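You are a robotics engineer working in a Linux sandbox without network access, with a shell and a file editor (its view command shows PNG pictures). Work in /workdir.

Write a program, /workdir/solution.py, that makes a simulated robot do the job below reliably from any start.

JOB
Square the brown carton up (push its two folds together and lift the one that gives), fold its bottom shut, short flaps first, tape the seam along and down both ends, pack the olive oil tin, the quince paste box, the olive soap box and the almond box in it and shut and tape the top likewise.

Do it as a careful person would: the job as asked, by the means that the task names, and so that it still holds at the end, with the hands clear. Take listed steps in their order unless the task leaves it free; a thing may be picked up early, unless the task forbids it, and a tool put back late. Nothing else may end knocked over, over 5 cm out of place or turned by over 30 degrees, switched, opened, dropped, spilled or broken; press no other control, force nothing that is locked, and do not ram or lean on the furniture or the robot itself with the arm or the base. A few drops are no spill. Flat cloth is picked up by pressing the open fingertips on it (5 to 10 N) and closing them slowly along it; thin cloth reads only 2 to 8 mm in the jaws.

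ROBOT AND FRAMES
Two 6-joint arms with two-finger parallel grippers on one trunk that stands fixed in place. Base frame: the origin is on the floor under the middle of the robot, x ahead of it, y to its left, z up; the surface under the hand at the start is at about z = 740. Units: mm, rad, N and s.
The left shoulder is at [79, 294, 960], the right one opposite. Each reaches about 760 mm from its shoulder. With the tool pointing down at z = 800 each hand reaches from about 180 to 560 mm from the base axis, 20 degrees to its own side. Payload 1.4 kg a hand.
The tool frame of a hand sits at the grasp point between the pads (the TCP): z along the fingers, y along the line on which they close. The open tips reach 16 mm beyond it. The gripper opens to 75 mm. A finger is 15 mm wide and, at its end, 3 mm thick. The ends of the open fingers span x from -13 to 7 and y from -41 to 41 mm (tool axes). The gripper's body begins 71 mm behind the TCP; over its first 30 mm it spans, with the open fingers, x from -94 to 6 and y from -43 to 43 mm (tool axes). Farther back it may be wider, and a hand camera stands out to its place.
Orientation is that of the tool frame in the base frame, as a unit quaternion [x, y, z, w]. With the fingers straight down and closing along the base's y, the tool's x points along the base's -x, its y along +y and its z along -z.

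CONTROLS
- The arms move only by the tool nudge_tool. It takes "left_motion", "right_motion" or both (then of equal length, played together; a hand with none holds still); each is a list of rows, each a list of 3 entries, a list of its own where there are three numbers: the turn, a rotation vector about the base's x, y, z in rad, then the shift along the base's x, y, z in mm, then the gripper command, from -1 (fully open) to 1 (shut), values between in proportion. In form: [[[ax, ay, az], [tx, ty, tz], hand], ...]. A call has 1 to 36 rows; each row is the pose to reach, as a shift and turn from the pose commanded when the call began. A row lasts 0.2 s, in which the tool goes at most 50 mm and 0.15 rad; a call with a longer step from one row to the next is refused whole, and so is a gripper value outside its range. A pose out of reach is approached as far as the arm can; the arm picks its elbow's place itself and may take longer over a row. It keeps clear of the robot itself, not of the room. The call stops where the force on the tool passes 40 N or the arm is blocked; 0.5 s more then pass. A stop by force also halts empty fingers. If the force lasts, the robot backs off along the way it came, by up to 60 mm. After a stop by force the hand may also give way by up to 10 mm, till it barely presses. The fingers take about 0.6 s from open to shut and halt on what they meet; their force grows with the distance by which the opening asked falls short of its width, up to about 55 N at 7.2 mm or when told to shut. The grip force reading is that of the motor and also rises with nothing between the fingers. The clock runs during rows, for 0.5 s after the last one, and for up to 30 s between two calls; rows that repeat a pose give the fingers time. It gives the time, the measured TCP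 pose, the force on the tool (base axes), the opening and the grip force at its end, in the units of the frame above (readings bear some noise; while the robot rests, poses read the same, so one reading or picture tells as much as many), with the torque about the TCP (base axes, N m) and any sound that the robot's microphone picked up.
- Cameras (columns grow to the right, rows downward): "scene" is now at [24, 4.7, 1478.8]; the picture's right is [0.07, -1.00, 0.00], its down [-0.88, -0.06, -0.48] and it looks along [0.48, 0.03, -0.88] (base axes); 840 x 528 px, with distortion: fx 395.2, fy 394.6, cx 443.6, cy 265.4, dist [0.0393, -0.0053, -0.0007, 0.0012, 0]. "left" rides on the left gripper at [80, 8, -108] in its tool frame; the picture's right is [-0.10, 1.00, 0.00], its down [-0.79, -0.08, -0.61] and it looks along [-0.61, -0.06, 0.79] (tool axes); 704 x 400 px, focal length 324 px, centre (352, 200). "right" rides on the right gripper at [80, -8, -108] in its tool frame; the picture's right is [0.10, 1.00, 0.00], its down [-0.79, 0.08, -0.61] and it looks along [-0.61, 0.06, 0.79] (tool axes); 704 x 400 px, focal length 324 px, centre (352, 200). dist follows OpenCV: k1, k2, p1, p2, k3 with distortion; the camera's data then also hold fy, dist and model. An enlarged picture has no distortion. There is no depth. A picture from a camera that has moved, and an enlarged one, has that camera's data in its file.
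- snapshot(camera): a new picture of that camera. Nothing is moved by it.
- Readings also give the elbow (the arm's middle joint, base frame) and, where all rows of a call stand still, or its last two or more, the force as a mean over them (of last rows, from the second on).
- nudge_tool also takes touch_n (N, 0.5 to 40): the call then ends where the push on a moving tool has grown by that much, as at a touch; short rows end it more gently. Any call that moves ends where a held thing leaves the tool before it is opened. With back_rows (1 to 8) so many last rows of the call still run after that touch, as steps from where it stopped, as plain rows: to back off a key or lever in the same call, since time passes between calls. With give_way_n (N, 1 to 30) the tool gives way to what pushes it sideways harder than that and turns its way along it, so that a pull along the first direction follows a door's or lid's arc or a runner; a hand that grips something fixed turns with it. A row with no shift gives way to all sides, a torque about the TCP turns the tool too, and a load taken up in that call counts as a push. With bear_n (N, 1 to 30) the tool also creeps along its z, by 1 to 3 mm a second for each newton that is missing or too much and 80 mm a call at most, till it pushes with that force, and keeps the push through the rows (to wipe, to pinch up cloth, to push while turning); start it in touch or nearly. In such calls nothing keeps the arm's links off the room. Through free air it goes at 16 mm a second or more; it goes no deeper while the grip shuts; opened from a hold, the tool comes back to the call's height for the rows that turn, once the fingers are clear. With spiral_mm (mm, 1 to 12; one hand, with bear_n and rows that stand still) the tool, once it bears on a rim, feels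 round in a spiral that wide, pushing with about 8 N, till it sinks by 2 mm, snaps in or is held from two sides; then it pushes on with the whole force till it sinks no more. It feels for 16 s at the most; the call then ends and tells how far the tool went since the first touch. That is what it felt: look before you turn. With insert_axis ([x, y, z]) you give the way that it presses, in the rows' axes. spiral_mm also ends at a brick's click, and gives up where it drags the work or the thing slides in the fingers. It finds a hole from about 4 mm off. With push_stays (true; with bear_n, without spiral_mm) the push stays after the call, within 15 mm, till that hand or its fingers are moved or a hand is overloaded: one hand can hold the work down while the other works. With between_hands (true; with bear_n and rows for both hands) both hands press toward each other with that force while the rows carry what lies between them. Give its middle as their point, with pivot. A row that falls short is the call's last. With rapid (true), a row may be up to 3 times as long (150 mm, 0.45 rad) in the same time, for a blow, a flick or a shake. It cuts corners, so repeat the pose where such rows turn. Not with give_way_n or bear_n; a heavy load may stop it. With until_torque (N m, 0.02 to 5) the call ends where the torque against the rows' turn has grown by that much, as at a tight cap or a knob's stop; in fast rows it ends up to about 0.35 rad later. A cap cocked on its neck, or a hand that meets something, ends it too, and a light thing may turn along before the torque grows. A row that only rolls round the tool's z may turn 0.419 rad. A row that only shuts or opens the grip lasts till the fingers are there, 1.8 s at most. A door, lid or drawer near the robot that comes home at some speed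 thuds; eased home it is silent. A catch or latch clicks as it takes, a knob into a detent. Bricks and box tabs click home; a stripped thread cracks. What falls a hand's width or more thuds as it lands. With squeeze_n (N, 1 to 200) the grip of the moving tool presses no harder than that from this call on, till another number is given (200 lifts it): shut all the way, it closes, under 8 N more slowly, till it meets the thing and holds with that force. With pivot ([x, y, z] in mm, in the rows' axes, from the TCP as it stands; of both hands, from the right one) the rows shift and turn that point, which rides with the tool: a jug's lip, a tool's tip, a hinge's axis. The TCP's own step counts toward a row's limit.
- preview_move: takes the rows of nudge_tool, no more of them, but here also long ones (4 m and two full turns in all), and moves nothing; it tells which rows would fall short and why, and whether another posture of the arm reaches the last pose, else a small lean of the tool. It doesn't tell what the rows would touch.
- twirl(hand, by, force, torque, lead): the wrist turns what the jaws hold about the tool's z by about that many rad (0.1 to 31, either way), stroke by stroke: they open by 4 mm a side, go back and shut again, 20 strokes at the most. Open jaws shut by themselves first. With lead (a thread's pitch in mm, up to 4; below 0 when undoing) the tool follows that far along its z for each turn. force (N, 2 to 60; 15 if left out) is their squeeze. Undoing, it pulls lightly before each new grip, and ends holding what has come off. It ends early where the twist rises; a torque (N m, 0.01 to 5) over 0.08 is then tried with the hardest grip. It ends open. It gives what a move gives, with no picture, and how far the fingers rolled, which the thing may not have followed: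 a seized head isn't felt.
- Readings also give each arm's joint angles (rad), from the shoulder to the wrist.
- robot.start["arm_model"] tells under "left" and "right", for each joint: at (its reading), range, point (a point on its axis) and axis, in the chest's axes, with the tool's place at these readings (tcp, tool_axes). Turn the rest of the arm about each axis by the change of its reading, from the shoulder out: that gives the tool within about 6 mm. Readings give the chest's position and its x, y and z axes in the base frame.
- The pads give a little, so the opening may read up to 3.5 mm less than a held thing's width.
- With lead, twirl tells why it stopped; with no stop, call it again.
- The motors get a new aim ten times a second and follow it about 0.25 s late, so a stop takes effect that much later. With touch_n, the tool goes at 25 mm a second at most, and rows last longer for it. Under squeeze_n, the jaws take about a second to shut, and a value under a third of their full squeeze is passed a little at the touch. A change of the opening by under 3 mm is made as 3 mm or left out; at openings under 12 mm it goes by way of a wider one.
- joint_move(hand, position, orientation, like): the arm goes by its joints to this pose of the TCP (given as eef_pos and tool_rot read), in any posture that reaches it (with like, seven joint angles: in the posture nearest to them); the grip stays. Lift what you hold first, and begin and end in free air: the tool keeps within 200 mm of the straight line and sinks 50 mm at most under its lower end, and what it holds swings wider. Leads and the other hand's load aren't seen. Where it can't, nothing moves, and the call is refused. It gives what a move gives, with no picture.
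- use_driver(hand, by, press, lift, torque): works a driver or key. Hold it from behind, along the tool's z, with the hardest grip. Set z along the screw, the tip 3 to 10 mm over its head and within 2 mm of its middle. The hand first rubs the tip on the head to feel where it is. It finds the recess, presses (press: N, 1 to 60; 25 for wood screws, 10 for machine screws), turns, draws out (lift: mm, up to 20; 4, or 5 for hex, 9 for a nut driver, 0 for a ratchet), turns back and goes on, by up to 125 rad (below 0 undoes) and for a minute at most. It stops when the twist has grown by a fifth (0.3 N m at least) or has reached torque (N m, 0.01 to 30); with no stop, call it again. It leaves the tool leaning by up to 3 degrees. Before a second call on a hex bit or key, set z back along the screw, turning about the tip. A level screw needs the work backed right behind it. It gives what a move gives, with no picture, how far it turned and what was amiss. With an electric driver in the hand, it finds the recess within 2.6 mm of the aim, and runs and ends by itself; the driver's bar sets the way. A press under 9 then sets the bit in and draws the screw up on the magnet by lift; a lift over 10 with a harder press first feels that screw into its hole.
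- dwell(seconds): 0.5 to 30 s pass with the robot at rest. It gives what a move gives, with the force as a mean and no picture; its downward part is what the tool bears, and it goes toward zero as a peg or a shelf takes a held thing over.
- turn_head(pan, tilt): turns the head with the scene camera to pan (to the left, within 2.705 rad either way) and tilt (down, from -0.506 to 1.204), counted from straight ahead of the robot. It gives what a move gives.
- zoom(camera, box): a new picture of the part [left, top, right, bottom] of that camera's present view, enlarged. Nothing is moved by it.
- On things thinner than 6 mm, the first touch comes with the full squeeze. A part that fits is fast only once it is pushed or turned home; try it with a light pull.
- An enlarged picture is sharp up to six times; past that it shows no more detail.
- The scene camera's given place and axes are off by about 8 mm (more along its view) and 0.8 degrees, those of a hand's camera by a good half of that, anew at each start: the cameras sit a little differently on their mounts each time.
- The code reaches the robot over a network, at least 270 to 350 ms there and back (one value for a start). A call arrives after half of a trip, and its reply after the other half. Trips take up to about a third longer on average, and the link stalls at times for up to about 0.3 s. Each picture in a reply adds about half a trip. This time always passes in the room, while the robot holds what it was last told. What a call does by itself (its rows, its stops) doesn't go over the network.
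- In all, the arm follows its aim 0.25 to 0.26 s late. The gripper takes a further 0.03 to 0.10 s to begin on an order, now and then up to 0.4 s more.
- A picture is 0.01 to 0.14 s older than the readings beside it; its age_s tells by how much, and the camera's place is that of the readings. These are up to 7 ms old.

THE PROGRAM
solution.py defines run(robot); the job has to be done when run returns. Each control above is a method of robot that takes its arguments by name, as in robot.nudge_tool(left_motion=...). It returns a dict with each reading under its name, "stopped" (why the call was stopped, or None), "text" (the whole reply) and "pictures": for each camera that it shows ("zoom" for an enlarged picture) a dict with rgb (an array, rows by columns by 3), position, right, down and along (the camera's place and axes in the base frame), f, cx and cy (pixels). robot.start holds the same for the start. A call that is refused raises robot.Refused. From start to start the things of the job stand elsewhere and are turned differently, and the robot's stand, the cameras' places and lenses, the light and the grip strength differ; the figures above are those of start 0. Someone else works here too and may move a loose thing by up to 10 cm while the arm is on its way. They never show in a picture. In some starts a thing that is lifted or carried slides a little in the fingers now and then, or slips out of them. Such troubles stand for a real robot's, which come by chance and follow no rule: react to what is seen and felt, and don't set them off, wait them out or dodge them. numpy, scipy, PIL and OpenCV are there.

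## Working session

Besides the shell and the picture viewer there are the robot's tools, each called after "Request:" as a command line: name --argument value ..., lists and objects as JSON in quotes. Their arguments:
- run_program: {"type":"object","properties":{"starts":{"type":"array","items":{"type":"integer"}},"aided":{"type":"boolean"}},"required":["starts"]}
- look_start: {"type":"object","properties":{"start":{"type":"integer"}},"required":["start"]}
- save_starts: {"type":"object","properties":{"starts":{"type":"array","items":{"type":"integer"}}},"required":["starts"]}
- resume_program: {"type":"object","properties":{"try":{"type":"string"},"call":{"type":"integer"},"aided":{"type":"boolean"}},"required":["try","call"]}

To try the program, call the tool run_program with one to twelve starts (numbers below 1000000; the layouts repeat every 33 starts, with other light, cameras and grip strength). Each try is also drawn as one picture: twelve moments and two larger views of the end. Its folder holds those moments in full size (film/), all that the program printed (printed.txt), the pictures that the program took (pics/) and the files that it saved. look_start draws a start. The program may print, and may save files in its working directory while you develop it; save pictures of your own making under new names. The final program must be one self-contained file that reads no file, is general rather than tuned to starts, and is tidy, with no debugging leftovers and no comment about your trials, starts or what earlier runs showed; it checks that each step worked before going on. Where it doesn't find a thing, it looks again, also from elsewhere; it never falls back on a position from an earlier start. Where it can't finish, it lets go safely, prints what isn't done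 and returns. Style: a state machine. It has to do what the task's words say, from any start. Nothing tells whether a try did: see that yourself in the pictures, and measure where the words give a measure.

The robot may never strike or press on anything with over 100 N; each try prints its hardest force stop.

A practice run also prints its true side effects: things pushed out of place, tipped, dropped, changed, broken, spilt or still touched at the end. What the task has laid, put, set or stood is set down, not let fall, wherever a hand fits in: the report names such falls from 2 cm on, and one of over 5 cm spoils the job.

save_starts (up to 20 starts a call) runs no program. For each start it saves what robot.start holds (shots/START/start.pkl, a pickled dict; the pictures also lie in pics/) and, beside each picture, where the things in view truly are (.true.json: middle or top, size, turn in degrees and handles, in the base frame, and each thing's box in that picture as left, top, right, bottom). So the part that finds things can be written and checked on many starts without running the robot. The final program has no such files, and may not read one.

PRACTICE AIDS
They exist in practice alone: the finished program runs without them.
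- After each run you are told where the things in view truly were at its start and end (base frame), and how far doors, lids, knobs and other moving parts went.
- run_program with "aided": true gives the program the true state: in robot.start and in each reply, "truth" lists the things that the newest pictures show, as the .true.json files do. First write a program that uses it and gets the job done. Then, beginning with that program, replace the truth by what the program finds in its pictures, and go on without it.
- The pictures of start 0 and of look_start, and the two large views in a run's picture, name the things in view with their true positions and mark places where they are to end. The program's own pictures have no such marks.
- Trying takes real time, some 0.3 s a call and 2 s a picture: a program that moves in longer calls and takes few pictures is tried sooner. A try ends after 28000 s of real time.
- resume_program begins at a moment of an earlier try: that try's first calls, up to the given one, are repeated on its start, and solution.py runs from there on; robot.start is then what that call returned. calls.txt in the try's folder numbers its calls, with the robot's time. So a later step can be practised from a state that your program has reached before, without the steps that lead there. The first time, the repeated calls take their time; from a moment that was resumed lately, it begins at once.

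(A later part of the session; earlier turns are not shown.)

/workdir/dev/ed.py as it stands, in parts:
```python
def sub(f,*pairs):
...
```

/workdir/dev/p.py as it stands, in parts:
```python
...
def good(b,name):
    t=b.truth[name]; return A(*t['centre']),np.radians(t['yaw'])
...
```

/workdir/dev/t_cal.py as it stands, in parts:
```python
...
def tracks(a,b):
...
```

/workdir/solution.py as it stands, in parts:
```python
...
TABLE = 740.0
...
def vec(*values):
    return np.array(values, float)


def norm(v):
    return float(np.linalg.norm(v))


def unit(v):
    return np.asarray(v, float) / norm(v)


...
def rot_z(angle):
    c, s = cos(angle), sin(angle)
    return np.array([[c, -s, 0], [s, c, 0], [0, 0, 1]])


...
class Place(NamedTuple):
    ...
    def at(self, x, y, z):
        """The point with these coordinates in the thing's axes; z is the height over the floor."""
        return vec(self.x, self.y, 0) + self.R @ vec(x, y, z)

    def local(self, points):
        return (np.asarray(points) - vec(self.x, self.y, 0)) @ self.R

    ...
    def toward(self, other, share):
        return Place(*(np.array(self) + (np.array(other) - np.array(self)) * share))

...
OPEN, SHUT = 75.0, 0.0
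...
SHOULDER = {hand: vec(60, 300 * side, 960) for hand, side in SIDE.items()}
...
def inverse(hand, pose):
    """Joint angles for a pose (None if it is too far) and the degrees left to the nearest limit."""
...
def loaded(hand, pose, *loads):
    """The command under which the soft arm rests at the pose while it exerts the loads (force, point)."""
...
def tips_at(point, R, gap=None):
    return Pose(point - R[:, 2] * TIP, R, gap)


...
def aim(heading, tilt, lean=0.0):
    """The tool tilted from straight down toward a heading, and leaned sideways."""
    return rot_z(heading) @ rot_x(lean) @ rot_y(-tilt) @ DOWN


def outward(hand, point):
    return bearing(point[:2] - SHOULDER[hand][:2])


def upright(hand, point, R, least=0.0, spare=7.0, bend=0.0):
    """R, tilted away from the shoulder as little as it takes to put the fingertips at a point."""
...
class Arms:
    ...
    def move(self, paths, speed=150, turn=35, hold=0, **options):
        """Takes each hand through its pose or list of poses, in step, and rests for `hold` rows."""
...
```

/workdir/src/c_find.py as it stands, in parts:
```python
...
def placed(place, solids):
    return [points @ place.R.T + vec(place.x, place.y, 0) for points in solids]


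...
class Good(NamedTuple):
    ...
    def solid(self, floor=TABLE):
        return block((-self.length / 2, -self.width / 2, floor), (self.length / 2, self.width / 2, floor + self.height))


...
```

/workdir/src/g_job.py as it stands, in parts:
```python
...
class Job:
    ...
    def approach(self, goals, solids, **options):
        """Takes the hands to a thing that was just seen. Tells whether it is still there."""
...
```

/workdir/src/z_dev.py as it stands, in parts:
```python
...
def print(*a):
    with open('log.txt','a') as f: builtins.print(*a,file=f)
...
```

Request:
run_program --starts '[17,7]' --aided true

```text
start 17: the program ran to its end; ended at 232 s after 79 calls; force stops 0; side effects: none; picture: runs/128_start17/film.png
truly, at the start (base frame, mm): brown carton middle [403.0, -172.0, 742.0], turned -74.0 degrees; olive oil tin middle [617.0, 110.0, 759.0], turned 156.0 degrees; brown carton inside top [360.0, -184.0, 818.0], turned -74.0 degrees; quince paste box middle [430.0, 83.0, 756.0], turned 163.0 degrees; olive soap box middle [545.0, -17.0, 755.0], turned 139.0 degrees; almond box middle [625.0, -142.0, 759.0], turned 114.0 degrees; brown carton front bottom flap middle [317.0, -196.0, 742.0], turned to 0.0 degrees (shut 90.0, open 0.0); brown carton left bottom flap middle [311.0, -161.0, 748.0], turned to 0.0 degrees (shut 90.0, open 0.0); brown carton back bottom flap middle [358.0, -340.0, 751.0], turned to 0.0 degrees (shut 90.0, open 0.0); brown carton left wall middle [393.0, -138.0, 748.0], turned to 2.0 degrees (shut 90.0, open 0.0); brown carton back wall middle [443.0, -316.0, 751.0], turned to 178.0 degrees (shut 90.0, open 0.0); brown carton left top flap middle [475.0, -115.0, 748.0], turned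 to 0.0 degrees (shut 90.0, open 0.0); brown carton front top flap middle [488.0, -148.0, 742.0], turned to 0.0 degrees (shut 90.0, open 0.0); brown carton back top flap middle [529.0, -292.0, 751.0], turned to 0.0 degrees (shut 90.0, open 0.0); spindle block middle [450.0, 738.0, 755.0], turned -90.0 degrees; steel press disc middle [610.0, 746.0, 806.0], turned 0.0 degrees
truly, at the end (base frame, mm): brown carton middle [403.0, -172.0, 742.0], turned -74.0 degrees; olive oil tin middle [622.0, 113.0, 759.0], turned 161.0 degrees; brown carton inside top [360.0, -184.0, 818.0], turned -74.0 degrees; quince paste box middle [430.0, 83.0, 756.0], turned 163.0 degrees; olive soap box middle [545.0, -17.0, 755.0], turned 139.0 degrees; almond box middle [625.0, -142.0, 759.0], turned 114.0 degrees; brown carton back bottom flap middle [358.0, -340.0, 751.0], turned to 0.0 degrees (shut 90.0, open 0.0); spindle block middle [450.0, 738.0, 755.0], turned -90.0 degrees; brown carton back wall middle [443.0, -316.0, 751.0], turned to 178.0 degrees (shut 90.0, open 0.0); steel press disc middle [610.0, 746.0, 806.0], turned 0.0 degrees
truly, parts that move: brown carton front bottom flap turns from 90 (shut) to 0 (open) degrees: 0 at the start, 0 to 0 on the way, 0 at the end; brown carton left bottom flap turns from 90 (shut) to 0 (open) degrees: 0 at the start, 0 to 0 on the way, 0 at the end; brown carton back bottom flap turns from 90 (shut) to 0 (open) degrees: 0 at the start, 0 to 0 on the way, 0 at the end; brown carton left wall turns from 90 (shut) to 0 (open) degrees: 2 at the start, 2 to 2 on the way, 2 at the end; brown carton back wall turns from 90 (shut) to 0 (open) degrees: 178 at the start, 178 to 178 on the way, 178 at the end; brown carton left top flap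 turns from 90 (shut) to 0 (open) degrees: 0 at the start, 0 to 0 on the way, 0 at the end; brown carton front top flap turns from 90 (shut) to 0 (open) degrees: 0 at the start, 0 to 0 on the way, 0 at the end; brown carton back top flap turns from 90 (shut) to 0 (open) degrees: 0 at the start, 0 to 0 on the way, 0 at the end
45 70 0 z 2 tips [ 5.2 12.8  0.3] box [3. 6. 0.]
52 70 0 z 3 tips [ -8.  -18.5  -0.1] box [1. 0. 0.]
45 112 0 z 3 tips [-5.2 -8.7  0.1] box [ 0. -1.  0.]
52 112 0 z 3 tips [ -7.3 -19.2   0.3] box [ 0. -1.  0.]
52 90 0 z 1 tips [ -8.4 -19.8   0.5] box [ 0. -1.  0.]
45 15 0 z 4 tips [ -9.2 -24.    0.3] box [1. 0. 0.]
55 0 20 z 5 tips [ -8.1 -22.4   0.1] box [0. 0. 0.]
55 12 70 z 5 tips [ -9.4 -22.7   0.3] box [0. 0. 0.]
55 25 70 z 4 tips [ -8.9 -21.8   0.3] box [0. 0. 0.]
55 40 55 z 4 tips [ -7.9 -18.5  -0.3] box [0. 0. 0.]
55 -25 70 z 5 tips [ -7.9 -23.4  -0.5] box [0. 0. 0.]

start 7: the program ran to its end; ended at 227 s after 79 calls; force stops 0; side effects: none; picture: runs/128_start7/film.png
truly, at the start (base frame, mm): brown carton middle [504.0, -216.0, 742.0], turned -82.0 degrees; olive oil tin middle [524.0, 6.0, 759.0], turned -154.0 degrees; brown carton inside top [460.0, -222.0, 818.0], turned -82.0 degrees; quince paste box middle [373.0, -42.0, 756.0], turned 93.0 degrees; olive soap box middle [651.0, 128.0, 755.0], turned -102.0 degrees; almond box middle [461.0, 166.0, 759.0], turned -160.0 degrees; brown carton left bottom flap middle [415.0, -193.0, 748.0], turned to 0.0 degrees (shut 90.0, open 0.0); brown carton front bottom flap middle [416.0, -228.0, 742.0], turned to 0.0 degrees (shut 90.0, open 0.0); brown carton back bottom flap middle [436.0, -376.0, 751.0], turned to 0.0 degrees (shut 90.0, open 0.0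); brown carton left wall middle [499.0, -181.0, 748.0], turned to 2.0 degrees (shut 90.0, open 0.0); brown carton back wall middle [524.0, -365.0, 751.0], turned to 178.0 degrees (shut 90.0, open 0.0); brown carton left top flap middle [583.0, -170.0, 748.0], turned to 0.0 degrees (shut 90.0, open 0.0); spindle block middle [450.0, 738.0, 755.0], turned -90.0 degrees; brown carton front top flap middle [592.0, -204.0, 742.0], turned to 0.0 degrees (shut 90.0, open 0.0); brown carton back top flap middle [612.0, -353.0, 751.0], turned to 0.0 degrees (shut 90.0, open 0.0); steel press disc middle [610.0, 746.0, 806.0], turned 0.0 degrees
truly, at the end (base frame, mm): brown carton middle [504.0, -216.0, 742.0], turned -82.0 degrees; olive oil tin middle [529.0, 3.0, 759.0], turned -152.0 degrees; brown carton inside top [460.0, -222.0, 818.0], turned -82.0 degrees; quince paste box middle [373.0, -42.0, 756.0], turned 93.0 degrees; olive soap box middle [651.0, 128.0, 755.0], turned -102.0 degrees; almond box middle [461.0, 166.0, 759.0], turned -160.0 degrees; brown carton back bottom flap middle [436.0, -376.0, 751.0], turned to 0.0 degrees (shut 90.0, open 0.0); spindle block middle [450.0, 738.0, 755.0], turned -90.0 degrees; green tape gun middle [553.0, -593.0, 769.0], turned 5.0 degrees; brown carton back wall middle [524.0, -365.0, 751.0], turned to 178.0 degrees (shut 90.0, open 0.0); steel press disc middle [610.0, 746.0, 806.0], turned 0.0 degrees; brown carton front bottom flap middle [416.0, -228.0, 742.0], turned to 0.0 degrees (shut 90.0, open 0.0)
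truly, parts that move: brown carton left bottom flap turns from 90 (shut) to 0 (open) degrees: 0 at the start, 0 to 0 on the way, 0 at the end; brown carton front bottom flap turns from 90 (shut) to 0 (open) degrees: 0 at the start, 0 to 0 on the way, 0 at the end; brown carton back bottom flap turns from 90 (shut) to 0 (open) degrees: 0 at the start, 0 to 0 on the way, 0 at the end; brown carton left wall turns from 90 (shut) to 0 (open) degrees: 2 at the start, 2 to 2 on the way, 2 at the end; brown carton back wall turns from 90 (shut) to 0 (open) degrees: 178 at the start, 178 to 178 on the way, 178 at the end; brown carton left top flap turns from 90 (shut) to 0 (open) degrees: 0 at the start, 0 to 0 on the way, 0 at the end; brown carton front top flap turns from 90 (shut) to 0 (open) degrees: 0 at the start, 0 to 0 on the way, 0 at the end; brown carton back top flap turns from 90 (shut) to 0 (open) degrees: 0 at the start, 0 to 0 on the way, 0 at the end
45 70 0 z 3 tips [12.3 20.1 -0.5] box [1. 0. 0.]
52 70 0 z 3 tips [-12.  -16.4   0.2] box [ 0. -1.  0.]
45 112 0 z 3 tips [12.  19.4 -0. ] box [0. 0. 0.]
52 112 0 z 3 tips [12.1 17.3 -0. ] box [1. 1. 0.]
52 90 0 z 1 tips [-11.1 -15.3   0.1] box [ 0. -1.  0.]
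45 15 0 z 5 tips [-13.1 -20.5   0.2] box [0. 0. 0.]
55 0 20 z 5 tips [-12.4 -19.3   0.2] box [0. 0. 0.]
55 12 70 z 5 tips [-14.  -19.7   0.6] box [0. 0. 0.]
55 25 70 z 5 tips [-13.1 -16.9   0.1] box [0. 0. 0.]
stopped in row 8 (left hand): the arm was blocked (hand on something outside); the commanded pose is now the measured one
55 40 55 z 8 tips [-13.1 -16.9   0.1] box [ 3. -2.  0.]
55 -25 70 z 3 tips [-13.1 -21.3  -0.5] box [0. 0. 0.]
```

```bash
cd /workdir && cat dev/ed.py | head -30; cat dev/dtrace.py; sed -n 1,140p src/c_find.py
```

```text
def sub(f,*pairs):
    p=f'/workdir/src/{f}.py'; s=open(p).read()
    for a,b in zip(pairs[::2],pairs[1::2]):
        if isinstance(a,tuple):
            i=s.index(a[0]); j=s.index(a[1],i) if a[1] else len(s); s=s[:i]+b+s[j:]
        else:
            assert a in s,(f,a); s=s.replace(a,b)
    open(p,'w').write(s)
_am=Arms.move
def _m(s,paths,*a,**k):
    try: _am(s,paths,*a,**k)
    finally:
      if s.robot.tag in DT and 'left' in paths:
        p=s.pose('left'); print('  D',s.robot.n,p.tips.round(),'tilt',round(np.degrees(np.arccos(-p.R[2,2]))),'lag',s.lag('left').round(),round(np.degrees(norm(rotvec(s.told['left'].R@p.R.T)))),'F',s.force('left').round(),'bend',round(np.degrees(s.reply['left_joint angles'][3])-ELBOW_BEND))
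Arms.move=_m
DT=('clear',)


def chroma(rgb):
    rgb = rgb.astype(np.float32) + 10
    return np.log(rgb[..., [0, 2]] / rgb[..., 1:2])


def rise(value, low, high):
    return np.clip((value - low) / (high - low), 0, 1)


def disc(size):
    return cv2.getStructuringElement(cv2.MORPH_ELLIPSE, (int(size) | 1,) * 2)


WHITE_FROM_TABLE = vec(0.28, 0.06)
BENCH = Grid(1000, 150, 700, -900, 4)


def white_point(picture):
    """The chroma of white in this light, taken from the green table."""
    top = picture.sample(Grid(750, 350, 300, -500, 4).level(TABLE))
    colours = chroma(top[(top.max(-1) < 230) & (top.max(-1) > 40)])
    return np.median(colours[colours[:, 0] < -0.1], 0) + WHITE_FROM_TABLE


class View(Picture):
    """A picture that tells for each pixel, from 0 to 1, how well it fits the colours of the job."""

    def __init__(self, data, mount, white):
        super().__init__(data, mount)
        smooth = cv2.GaussianBlur(self.rgb, (0, 0), 0.8)
        red, blue = np.moveaxis(chroma(smooth) - white.astype(np.float32), -1, 0)
        self.hue, self.strength = np.degrees(np.arctan2(blue, red)) % 360, np.hypot(red, blue)
        self.value = smooth.max(-1).astype(np.float32)
        self.burnt = rise(smooth.min(-1).astype(np.float32), 225, 245)
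        self.table = self.tinted(165, 214, 0.09) * (1 - rise(self.strength, 0.5, 0.6))
        self.warm = self.tinted(268, 350, 0.13)
        self.pale = (1 - rise(self.strength, 0.1, 0.16)) * rise(self.value, 110, 140) * (1 - self.table)

    def tinted(self, low, high, strength):
        return (rise(self.hue, low - 5, low + 5) * rise(self.hue, high + 5, high - 5)
                * rise(self.strength, strength * 0.8, strength * 1.2) * rise(self.value, 15, 30))

    def mm(self, point):
        """Pixels to a millimetre at a point."""
        return self.focal[0] / ((point - self.eye) @ self.axes[:, 2])

    def cover(self, solids):
        """The window of the picture round some convex solids, and which of its pixels they cover."""
        outlines = [cv2.convexHull(np.round(self.project(points) * 8).astype(np.int32)) for points in solids]
        corners = np.concatenate(outlines)[:, 0] // 8
        size = np.array(self.rgb.shape[1::-1])
        low = np.clip(corners.min(0), 0, size - 1)
        high = np.clip(corners.max(0) + 2, low + 1, size)
        mask = np.zeros((high - low)[::-1], np.uint8)
        for outline in outlines:
            cv2.fillConvexPoly(mask, outline - (low * 8).astype(np.int32), 1, shift=3)
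        return np.s_[low[1]:high[1], low[0]:high[0]], mask

    def mask(self, solids, grow=0):
        full = np.zeros(self.rgb.shape[:2], np.uint8)
        if len(solids):
            window, mask = self.cover(solids)
            full[window] = mask
        return cv2.dilate(full, disc(2 * grow + 1)).astype(np.float32)

    def total(self, weights, solids):
        window, mask = self.cover(solids)
        return cv2.mean(weights[window], mask)[0] * cv2.countNonZero(mask)

    def share(self, weights, solids):
        window, mask = self.cover(solids)
        return cv2.mean(weights[window], mask)[0]

    def around(self, weights, solids, width):
        """The mean weight in a band of some millimetres round the solids."""
        pixels = self.mm(solids[0][0])
        band = self.mask(solids, (width + 3) * pixels) - self.mask(solids, 3 * pixels)
        return float(np.sum(band * weights) / max(band.sum(), 1))


def climb(score, start, steps, rounds):
    """A local maximum of score, by steps along each parameter that are halved from round to round."""
    best, steps = np.array(start, float), np.array(steps, float)
    top = score(best)
    for _ in range(rounds):
        for _ in range(12):
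            before = top
            for step in np.diag(steps)[steps > 0]:
                for trial in (best + step, best - step):
                    value = score(trial)
                    if value > top:
                        best, top = trial, value
                        break
            if top == before:
                break
        steps /= 2
    return top, best


def best_of(score, starts, steps, keep=4, rounds=5):
    """The best maximum that is reached from the most promising starts."""
    starts = sorted(starts, key=lambda start: -score(np.array(start, float)))[:keep]
    rough = max((climb(score, start, steps, 2) for start in starts), key=lambda result: result[0])
    return climb(score, rough[1], np.array(steps) / 2, rounds - 1)[1]


def peaks(view, weights, z, size, count):
    """The places, at a height, round which most weight lies within a size."""
    dense = cv2.GaussianBlur(view.sample(BENCH.level(z), weights), (0, 0), size / BENCH.step / 3)
    found = []
    for _ in range(count):
        _, top, _, pixel = cv2.minMaxLoc(dense)
        if top > 0.05:
            found.append(BENCH.point(pixel))
            cv2.circle(dense, pixel, int(size / BENCH.step), 0, -1)
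    return found


def block(low, high):
    return np.array([(x, y, z) for x in (low[0], high[0]) for y in (low[1], high[1]) for z in (low[2], high[2])], float)


def placed(place, solids):
    return [points @ place.R.T + vec(place.x, place.y, 0) for points in solids]


# ---------------------------------------------------------------------------------------------- table

def find_table(view):
    """The table's near left corner."""
    green = (view.sample(BENCH.level(TABLE), view.table) > 0.5).astype(np.uint8)
    green = cv2.morphologyEx(cv2.morphologyEx(green, cv2.MORPH_CLOSE, disc(3)), cv2.MORPH_OPEN, disc(9))
    labels, _ = ndimage.label(green)
    sizes = np.bincount(labels.ravel())[1:] * BENCH.step ** 2
    top = np.isin(labels, np.flatnonzero(sizes > 200 ** 2) + 1)
    if not top.any():
        raise Trouble('the table is not in sight')
    near = np.percentile(np.where(top, BENCH.xy[..., 0], np.inf).min(0)[top.any(0)], 45)
```

```bash
cd /workdir && sed -n 140,350p src/c_find.py; cat src/d_eyes.py src/b_pic.py
```

```text
    near = np.percentile(np.where(top, BENCH.xy[..., 0], np.inf).min(0)[top.any(0)], 45)
    left = np.median(np.where(top, BENCH.xy[..., 1], -np.inf).max(1)[top.any(1) & (BENCH.xy[:, 0, 0] > near)])
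    return vec(near, left)


def card_patch(left, right, low, high):
    """A part of the leaning card, counted from the middle of its foot."""
    return np.array([(0.83 * up, y, TABLE + up) for y in (left, right) for up in (low, high)])


CARD = card_patch(230, -230, -9, 243)
DRAWINGS = [card_patch(y + 37, y - 37, *row) for y in (-155, -51, 51, 155) for row in ((26, 66), (133, 177))]


def find_card(view, hidden):
    """The corners of the card with the drawings that stands behind the work, if there is one."""
    drawn = view.warm * (1 - hidden) - 0.6
    paper = 0.2 * view.pale - view.table - hidden

    def score(values):
        place = Place(*values)
        return 3 * view.total(drawn, placed(place, DRAWINGS)) + view.total(paper, placed(place, [CARD]))

    starts = [(x, y, 0) for x in range(600, 900, 30) for y in range(-450, 100, 35)]
    place = Place(*best_of(score, starts, (16, 16, 5), keep=8))
    return placed(place, [CARD]) if view.share(drawn, placed(place, DRAWINGS)) > 0 else []


# ---------------------------------------------------------------------------------------------- goods

class Good(NamedTuple):
    name: str
    length: float
    width: float
    height: float

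    def solid(self, floor=TABLE):
        return block((-self.length / 2, -self.width / 2, floor), (self.length / 2, self.width / 2, floor + self.height))


TIN = Good('olive oil tin', 114, 55, 38)
QUINCE = Good('quince paste box', 90, 56, 32)
SOAP = Good('olive soap box', 80, 52, 30)
ALMOND = Good('almond box', 88, 54, 38)
GOODS = (TIN, QUINCE, SOAP, ALMOND)


def good_colour(view, good):
    if good.name == ALMOND.name:
        return view.tinted(100, 160, 0.15)
    if good.name == TIN.name:
        return np.maximum(view.tinted(214, 270, 0.17), view.tinted(206, 270, 0.11) * rise(view.value, 150, 170))
    if good.name == QUINCE.name:
        return view.tinted(275, 355, 0.38)
    bright = np.maximum(view.pale, view.burnt)
    glare = cv2.morphologyEx(bright, cv2.MORPH_OPEN, disc(80 * view.mm(vec(500, 0, TABLE))))
    cream = view.tinted(245, 350, 0.08) * (1 - rise(view.strength, 0.36, 0.46))
    return np.maximum(bright * (1 - cv2.dilate(glare, disc(9))), cream)


def find_good(view, good, hidden, seeds=None):
    """Where a good lies on the table. Pixels in `hidden` belong to other things."""
    own = good_colour(view, good) * (1 - hidden)
    weights = own - view.table * (1 - own) * (1 - hidden)

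    def solids(values):
        return placed(Place(*values), [good.solid()])

    def fit(seed):
        values = best_of(lambda v: view.total(weights, solids(v)),
                         [(*seed, yaw) for yaw in range(0, 180, 15)], (10, 10, 12), keep=3)
        lettering = min(view.share(view.pale * (1 - own), solids(values)), 0.2)
        grade = view.share(weights, solids(values)) + lettering - view.around(own, solids(values), 12)
        return grade, Place(*values)

    if seeds is None:
        seeds = peaks(view, own, TABLE + good.height / 2, good.length, 4)
    return max(map(fit, seeds), default=(0, None), key=lambda result: result[0])


# ---------------------------------------------------------------------------------------------- tape gun

def drum(x, y, radius, half):
    return np.array([(x + radius * cos(a), y + radius * sin(a), z) for a in range(0, 360, 20) for z in (-half, half)])


# The gun's axes: the origin in the middle of its roller, x along the handle, y toward the roll's side.
ROLL, HUB, ROLLER = drum(106, 62, 54, 25), drum(106, 62, 37, 25), drum(0, 0, 13, 28)
HANDLE = block((166, 26, -16), (291, 50, 16))
BAND = np.concatenate([drum(0, 0, 13, 24), drum(100, 10, 1, 24), drum(61, 92, 1, 24)])
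GUN_HEIGHT, GUN_CENTRE = 769.0, (141, -51)


def lying_gun(place):
    """The roller's place and the axes of a gun that lies on its side."""
    return vec(place.x, place.y, GUN_HEIGHT), place.R @ rot_x(180)


def gun_solids(place):
    roller, G = lying_gun(place)
    return [roller + points @ G.T for points in (ROLL, HANDLE, ROLLER)]


def find_gun(view, hidden):
    """The gun on the table: the place of its roller, turned along its handle."""
    orange = view.tinted(275, 355, 0.25) * (1 - hidden)
    green = view.tinted(185, 240, 0.34) * (1 - hidden)
    dark = rise(view.value, 90, 60) * (1 - view.table)
    plain = view.table * (1 - green)
    parts = ((orange - plain, ROLL), (2 * (green - orange), HUB[::2]), (green - plain, HANDLE), (dark - plain, ROLLER))

    def origin(values):
        return Place(*values).shifted(-106, 62)

    def solids(values, points):
        roller, G = lying_gun(origin(values))
        return [roller + points @ G.T]

    def fit(seed):
        values = best_of(lambda v: sum(view.total(weights, solids(v, points)) for weights, points in parts),
                         [(*seed, yaw) for yaw in range(0, 360, 10)], (10, 10, 8), keep=3)
        return min(view.share(parts[0][0], solids(values, ROLL)) * 1.5, view.share(parts[2][0], solids(values, HANDLE))), origin(values)

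    return max(map(fit, peaks(view, orange, GUN_HEIGHT, 110, 3)), default=(0, None), key=lambda result: result[0])


def find_roller(view, roller, G):
    """Where the roller of the held gun is, beginning from where it should be. The depth is taken as given."""
    orange = view.tinted(275, 355, 0.45)
    weights = orange - (1 - orange) * rise(view.value, 45, 70) - 0.2
    ray = unit(roller - view.eye)
    across = unit(np.cross(ray, Z))

    def origin(values):
        return roller + across * values[0] + np.cross(ray, across) * values[1]

    def solids(values):
        return [origin(values) + points @ (rot(ray, values[2]) @ G).T for points in (ROLL, BAND)]

    starts = [(x, y, 0) for x in range(-50, 51, 10) for y in range(-50, 51, 10)]
    values = best_of(lambda v: view.total(weights, solids(v)[:1]) + 2 * view.total(weights, solids(v)[1:]), starts, (5, 5, 3))
    return view.share(orange, solids(values)[1:]), origin(values)


# ---------------------------------------------------------------------------------------------- carton

# The carton's axes: y along its length. Its flaps are listed as near, far, left and right, and their angles
# count from upright (0) to shut (90).
HALF_LONG, HALF_WIDE, FLAP = 113.5, 78.0, 75.0
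INWARD = (X, -X, -Y, Y)
FLAT = block((-126, -187, TABLE + 5), (126, 187, TABLE + 7))
SLITS = [block((x, 35, TABLE + 9), (x + 70, 39, TABLE + 9)) for x in (-123, 53)]
ON_SIDE = [block((-125, -HALF_LONG, TABLE), (53, HALF_LONG, TABLE + 2 * HALF_WIDE))]


def sleeve(opening):
    """The lying carton, opened up to an angle (90 is square)."""
    bottom = block((-125, -HALF_LONG, TABLE), (125, HALF_LONG, TABLE))[::2]
    return [np.concatenate([bottom, bottom + 2 * HALF_WIDE * (Z * sin(opening) - Y * cos(opening))])]


def flap(index, top, angle):
    """The corners of a flap: the two on its hinge, then the two on its free edge."""
    inward = INWARD[index]
    depth, half = (HALF_WIDE - 1, HALF_LONG - 3) if index < 2 else (HALF_LONG - 1, HALF_WIDE - 4)
    hinge, along = Z * top - inward * depth, np.cross(Z, inward) * half
    edge = hinge + (Z * cos(angle) + inward * sin(angle)) * FLAP
    return np.array([hinge - along, hinge + along, edge + along, edge - along])


def standing(top, angles):
    return [block((-HALF_WIDE, -HALF_LONG, TABLE), (HALF_WIDE, HALF_LONG, top)),
            *(flap(index, top, angle) for index, angle in enumerate(angles))]


def fit_carton(view, hidden, shape, starts, steps=()):
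    """Fits the outline of shape(*values) to the picture. Gives a grade, the place and the values."""
    own = view.warm * (1 - hidden)
    weights = own - view.table * (1 - hidden) - view.pale * (1 - view.burnt)

    def solids(values):
        return placed(Place(*values[:3]), shape(*values[3:]))

    values = best_of(lambda v: view.total(weights, solids(v)), starts, (12, 12, 6, *steps), rounds=6)
    spoilt = view.share(view.table, solids(values)) + view.around(own, solids(values), 15)
    seen = view.share(np.maximum(view.warm, view.burnt), solids(values))
    return seen - 2 * spoilt, Place(*values[:3]), values[3:]


def tape_holds(view, carton, hinge):
    """Whether the tape, which is of a stronger colour than the card, lies along the seam and well down the left end."""
    def strength(x, y, z):
        return ndimage.map_coordinates(view.strength, view.project(carton.at(x, y, hinge + z)[None])[:, ::-1].T, order=1)[0]

    def excess(y, z):
        return min(strength(x, y, z) for x in (-6, 6)) - min(strength(x, y, z) for x in (-55, 55))

    return (all(excess(y, 4) > 0.07 for y in range(-104, 105, 13))
            and all(excess(HALF_LONG, z) > 0.18 for z in (-16, -24, -32)))


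def find_flat(view, hidden):
    """The flat carton: its middle, turned so that y points to the fold of the upper short wall."""
    brown = view.warm * (1 - hidden) * (1 - rise(view.strength, 0.42, 0.55))
    starts = [(*seed, yaw) for seed in peaks(view, brown, TABLE, 300, 3) for yaw in range(0, 180, 10)]
    if not starts:
        return 0, None
    grade, place, _ = fit_carton(view, hidden, lambda: [FLAT], starts)
    place = min((place, place.shifted(0, 0, 180)), key=lambda p: view.share(view.value, placed(p, SLITS)))
    return grade, place._replace(yaw=wrap(place.yaw))


# ---------------------------------------------------------------------------------------------- cameras

GRAIN = Grid(950, 180, 500, -700, 2)
HEAD_TILT = 0.96


def matches(first, second):
    """The pixels at which two pictures show the same specks of the table."""
    level = GRAIN.level(TABLE)
    tops = [picture.sample(level).astype(np.float32) for picture in (first, second)]
    logs = [np.log(top.mean(2) + 8) for top in tops]
    a, b = (np.clip(128 + 300 * (cv2.GaussianBlur(g, (0, 0), 1) - cv2.GaussianBlur(g, (0, 0), 6)), 0, 255)
            .astype(np.uint8) for g in logs)
    red, green, blue = np.moveaxis(tops[0], -1, 0)
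    table = ((green > red * 1.12) & (blue > red * 1.05) & (green > blue * 0.95)).astype(np.float32)
    usable = cv2.blur(table, (17, 17)) > 0.8
    for picture in (first, second):
        usable &= picture.inside(picture.project(level), 15)
    specks = cv2.goodFeaturesToTrack(a, 400, 0.02, 6, mask=usable.astype(np.uint8), blockSize=7)
    if specks is None:
        raise Trouble('the table is not in sight')
    there, found, _ = cv2.calcOpticalFlowPyrLK(a, b, specks, None, winSize=(17, 17), maxLevel=2)
    back, again, _ = cv2.calcOpticalFlowPyrLK(b, a, there, None, winSize=(17, 17), maxLevel=2)
    good = (found & again).ravel().astype(bool) & (np.linalg.norm((back - specks)[:, 0], axis=1) < 0.3)
    return [picture.project(np.c_[GRAIN.point(pixels[good, 0]), np.full(good.sum(), TABLE)])
            for picture, pixels in ((first, specks), (second, there))]


def find_mount(first, others):
    """How the scene camera sits on the head, from pictures of the table with the head turned."""
    pairs = [matches(first, other) for other in others]

    def misfit(mount):
        base = Picture(first.data, mount)
        errors = [(Picture(other.data, mount).project(base.on_level(here, TABLE)) - there).ravel()
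                  for other, (here, there) in zip(others, pairs) if len(here)]
        return np.concatenate(errors + [0.3 * mount / vec(8, 8, 12, 1, 1, 1)])

    rough = least_squares(misfit, np.zeros(6), loss='soft_l1', f_scale=0.3).x
    return least_squares(misfit, rough, loss='cauchy', f_scale=0.3).x


class Eyes:
    """Takes pictures with the scene camera."""

    def __init__(self, robot):
        self.robot = robot
        self.mount = np.zeros(6)
        self.white = self.head = self.whole = self.box = self.last = None

    def picture(self, pan, tilt=HEAD_TILT):
        if self.head != (pan, tilt):
            self.robot.turn_head(pan=pan, tilt=tilt)
            self.head = pan, tilt
        self.whole = Picture(self.robot.snapshot(camera='scene')['pictures']['scene'], self.mount)
        return self.whole

    def calibrate(self):
        self.mount = np.zeros(6)
        *others, first = (self.picture(*head) for head in ((0.5, 1.07), (-0.5, 1.07), (0.0, 0.75), (0.0, 1.07)))
        self.mount = find_mount(first, others)
        self.white = white_point(first)

    def view(self, pan=0.0):
        self.box, self.last = None, View(self.picture(pan).data, self.mount, self.white)
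        return self.last

    def close_up(self, points, border=40):
        """An enlarged view that shows the points and some millimetres round them."""
        points = np.concatenate([points + shift for shift in block([-border] * 3, [border] * 3)])
        for pan in (0.0, np.radians(bearing(points.mean(0)))):
            if self.head != (pan, HEAD_TILT):
                self.picture(pan)
            pixels = self.whole.project(points)
            if self.whole.inside(pixels).all():
                break
        frame = vec(*self.whole.rgb.shape[1::-1])
        size = frame * np.clip(np.max(np.ptp(pixels, axis=0) / frame), 0.2, 1)
        low = np.clip((pixels.min(0) + pixels.max(0) - size) / 2, 0, frame - size)
        self.box = [int(value) for value in (*low, *(low + size))]
        return self.again()

    def again(self):
        """The last view, taken anew."""
        if not self.box:
            return self.view(self.head[0])
        self.last = View(self.robot.zoom(camera='scene', box=self.box)['pictures']['zoom'], self.mount, self.white)
        return self.last


# ---------------------------------------------------------------------------------------------- pictures

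class Picture:
    """A picture with its camera. `mount` corrects the camera's pose: a shift and a turn in its own axes."""

    def __init__(self, data, mount=np.zeros(6)):
        self.data = data
        self.rgb = np.asarray(data['rgb'])
        axes = np.array([data['right'], data['down'], data['along']], float).T
        self.eye = vec(*data['position']) + axes @ mount[:3]
        self.axes = axes @ Rotation.from_rotvec(mount[3:], degrees=True).as_matrix()
        self.focal = vec(data['f'], data.get('fy', data['f']))
        self.centre = vec(data['cx'], data['cy'])
        self.lens = np.array(data.get('dist', np.zeros(5)), float)

    def project(self, points):
        d = (np.asarray(points) - self.eye) @ self.axes
        x, y = (np.clip(d[..., k] / np.maximum(d[..., 2], 1), -2, 2) for k in (0, 1))
        k1, k2, p1, p2, k3 = self.lens
        r = x * x + y * y
        scale = 1 + r * (k1 + r * (k2 + r * k3))
        return self.centre + self.focal * np.stack([x * scale + 2 * p1 * x * y + p2 * (r + 2 * x * x),
                                                    y * scale + p1 * (r + 2 * y * y) + 2 * p2 * x * y], -1)

    def rays(self, pixels):
        flat = cv2.undistortPoints(((np.reshape(pixels, (-1, 1, 2)) - self.centre) / self.focal), np.eye(3), self.lens)
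        return np.c_[flat[:, 0], np.ones(len(flat))] @ self.axes.T

    def on_level(self, pixels, z):
        rays = self.rays(pixels)
        return self.eye + rays * (z - self.eye[2]) / rays[:, 2:]

    def inside(self, pixels, border=1):
        return np.all((pixels >= border) & (pixels < vec(*self.rgb.shape[1::-1]) - 1 - border), -1)

    def sample(self, points, image=None):
        """The picture's colours (or another image's values) at points in space; black outside."""
        pixels = self.project(points).astype(np.float32)
        flat = pixels.reshape(-1, pixels.shape[-2], 2)
        values = cv2.remap(self.rgb if image is None else image, flat, None, cv2.INTER_LINEAR)
        return values.reshape(pixels.shape[:-1] + values.shape[2:])


class Grid:
    """A raster over the table, seen from above: rows run toward the robot and columns to its right."""

    def __init__(self, far, near, left, right, step):
        self.corner, self.step = vec(far, left), step
        self.xy = np.stack(np.meshgrid(np.arange(far, near, -step), np.arange(left, right, -step), indexing='ij'), -1)

    def level(self, z):
        return np.concatenate([self.xy, np.full(self.xy.shape[:2] + (1,), z)], -1)

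    def point(self, pixels):
        return self.corner - np.asarray(pixels, float)[..., ::-1] * self.step

    def pixel(self, xy):
        return ((self.corner - np.asarray(xy)[..., :2]) / self.step)[..., ::-1]
```

```bash
cd /workdir/dev && python3 - <<'E'
from ed import sub
sub('f_moves',
('def drag_pose(hand, point):','    arms.move(poses(0, 18)'),
'''def drag_pose(hand, point, gap=SHUT):
    """The hand with a pad's edge at a point. Far out it has to be open: then it is the pad of the upper finger."""
    R = upright(hand, point, aim(outward(hand, point), 0) @ rot_z(90 if gap else 70 * (hand == 'left')), 25, 12)
    return tips_at(point - R[:, 1] * np.sign(R[2, 1]) * gap / 2, R, gap)


def drag(arms, tracks, force, gap=SHUT):
    """Presses the fingertips on a thing, beginning over it, and draws each hand along its track of points."""
    def poses(index, up=0.0, firm=0.0, pull=0.0):
        result = {}
        for hand, track in tracks.items():
            point, way = track[index] + Z * up, track[index] - track[index - 1]
            point = point - rot_z(outward(hand, point)) @ X * min(up, gap) * 0.7 * (gap > 0)
            load = force * min(1, 560 / norm(point - SHOULDER[hand])) * (pull * way / max(norm(way), 1) - firm * Z)
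            result[hand] = loaded(hand, drag_pose(hand, point, gap), (load, point))
        return result

''')
sub('g_job',
("            nearer = start.local(SHOULDER['left'])[:2]","                self.goods[good] = goal\n\n    def take_good"),
'''            nearer = start.local(SHOULDER['left'])[:2]
            gap = good.height * (norm(nearer) > 640)
            edge = np.min(vec(good.length, good.width) / 2 / np.maximum(abs(unit(nearer)), 0.01))
            spot = unit(nearer) * (edge - 0.65 * gap) * (gap > 0)
            track = [start.toward(goal, share).at(*spot, TABLE + good.height) for share in np.linspace(0, 1, 7)]
            if self.approach({'left': drag_pose('left', track[0] + 70 * Z, gap)}, placed(start, [good.solid()])):
                drag(self.arms, {'left': track}, 8, gap)
''')
E
cd /workdir && TR=3 ./dv fetch && cat dev/dtrace.py >> solution.py && python3 - <<'E'
import sys; sys.path.insert(0,'/workdir')
import solution as S, numpy as np
for r in (600,640,680,700,720,740):
    p=S.SHOULDER['left']+S.rot_z(-25)@S.vec(r,0,-190)
    q=S.drag_pose('left',p,30); print(r,round(np.degrees(np.arccos(-q.R[2,2]))),S.inverse('left',q)[1].round(),q.tips-p)
E
```

```text
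600 25 32.0 [-12.3   5.7  -6.3]
640 26 31.0 [-12.2   5.7  -6.6]
680 36 30.0 [-11.    5.1  -8.8]
700 42 30.0 [-10.1   4.7 -10. ]
720 48 27.0 [ -9.1   4.2 -11.1]
740 56 25.0 [ -7.6   3.5 -12.4]
```

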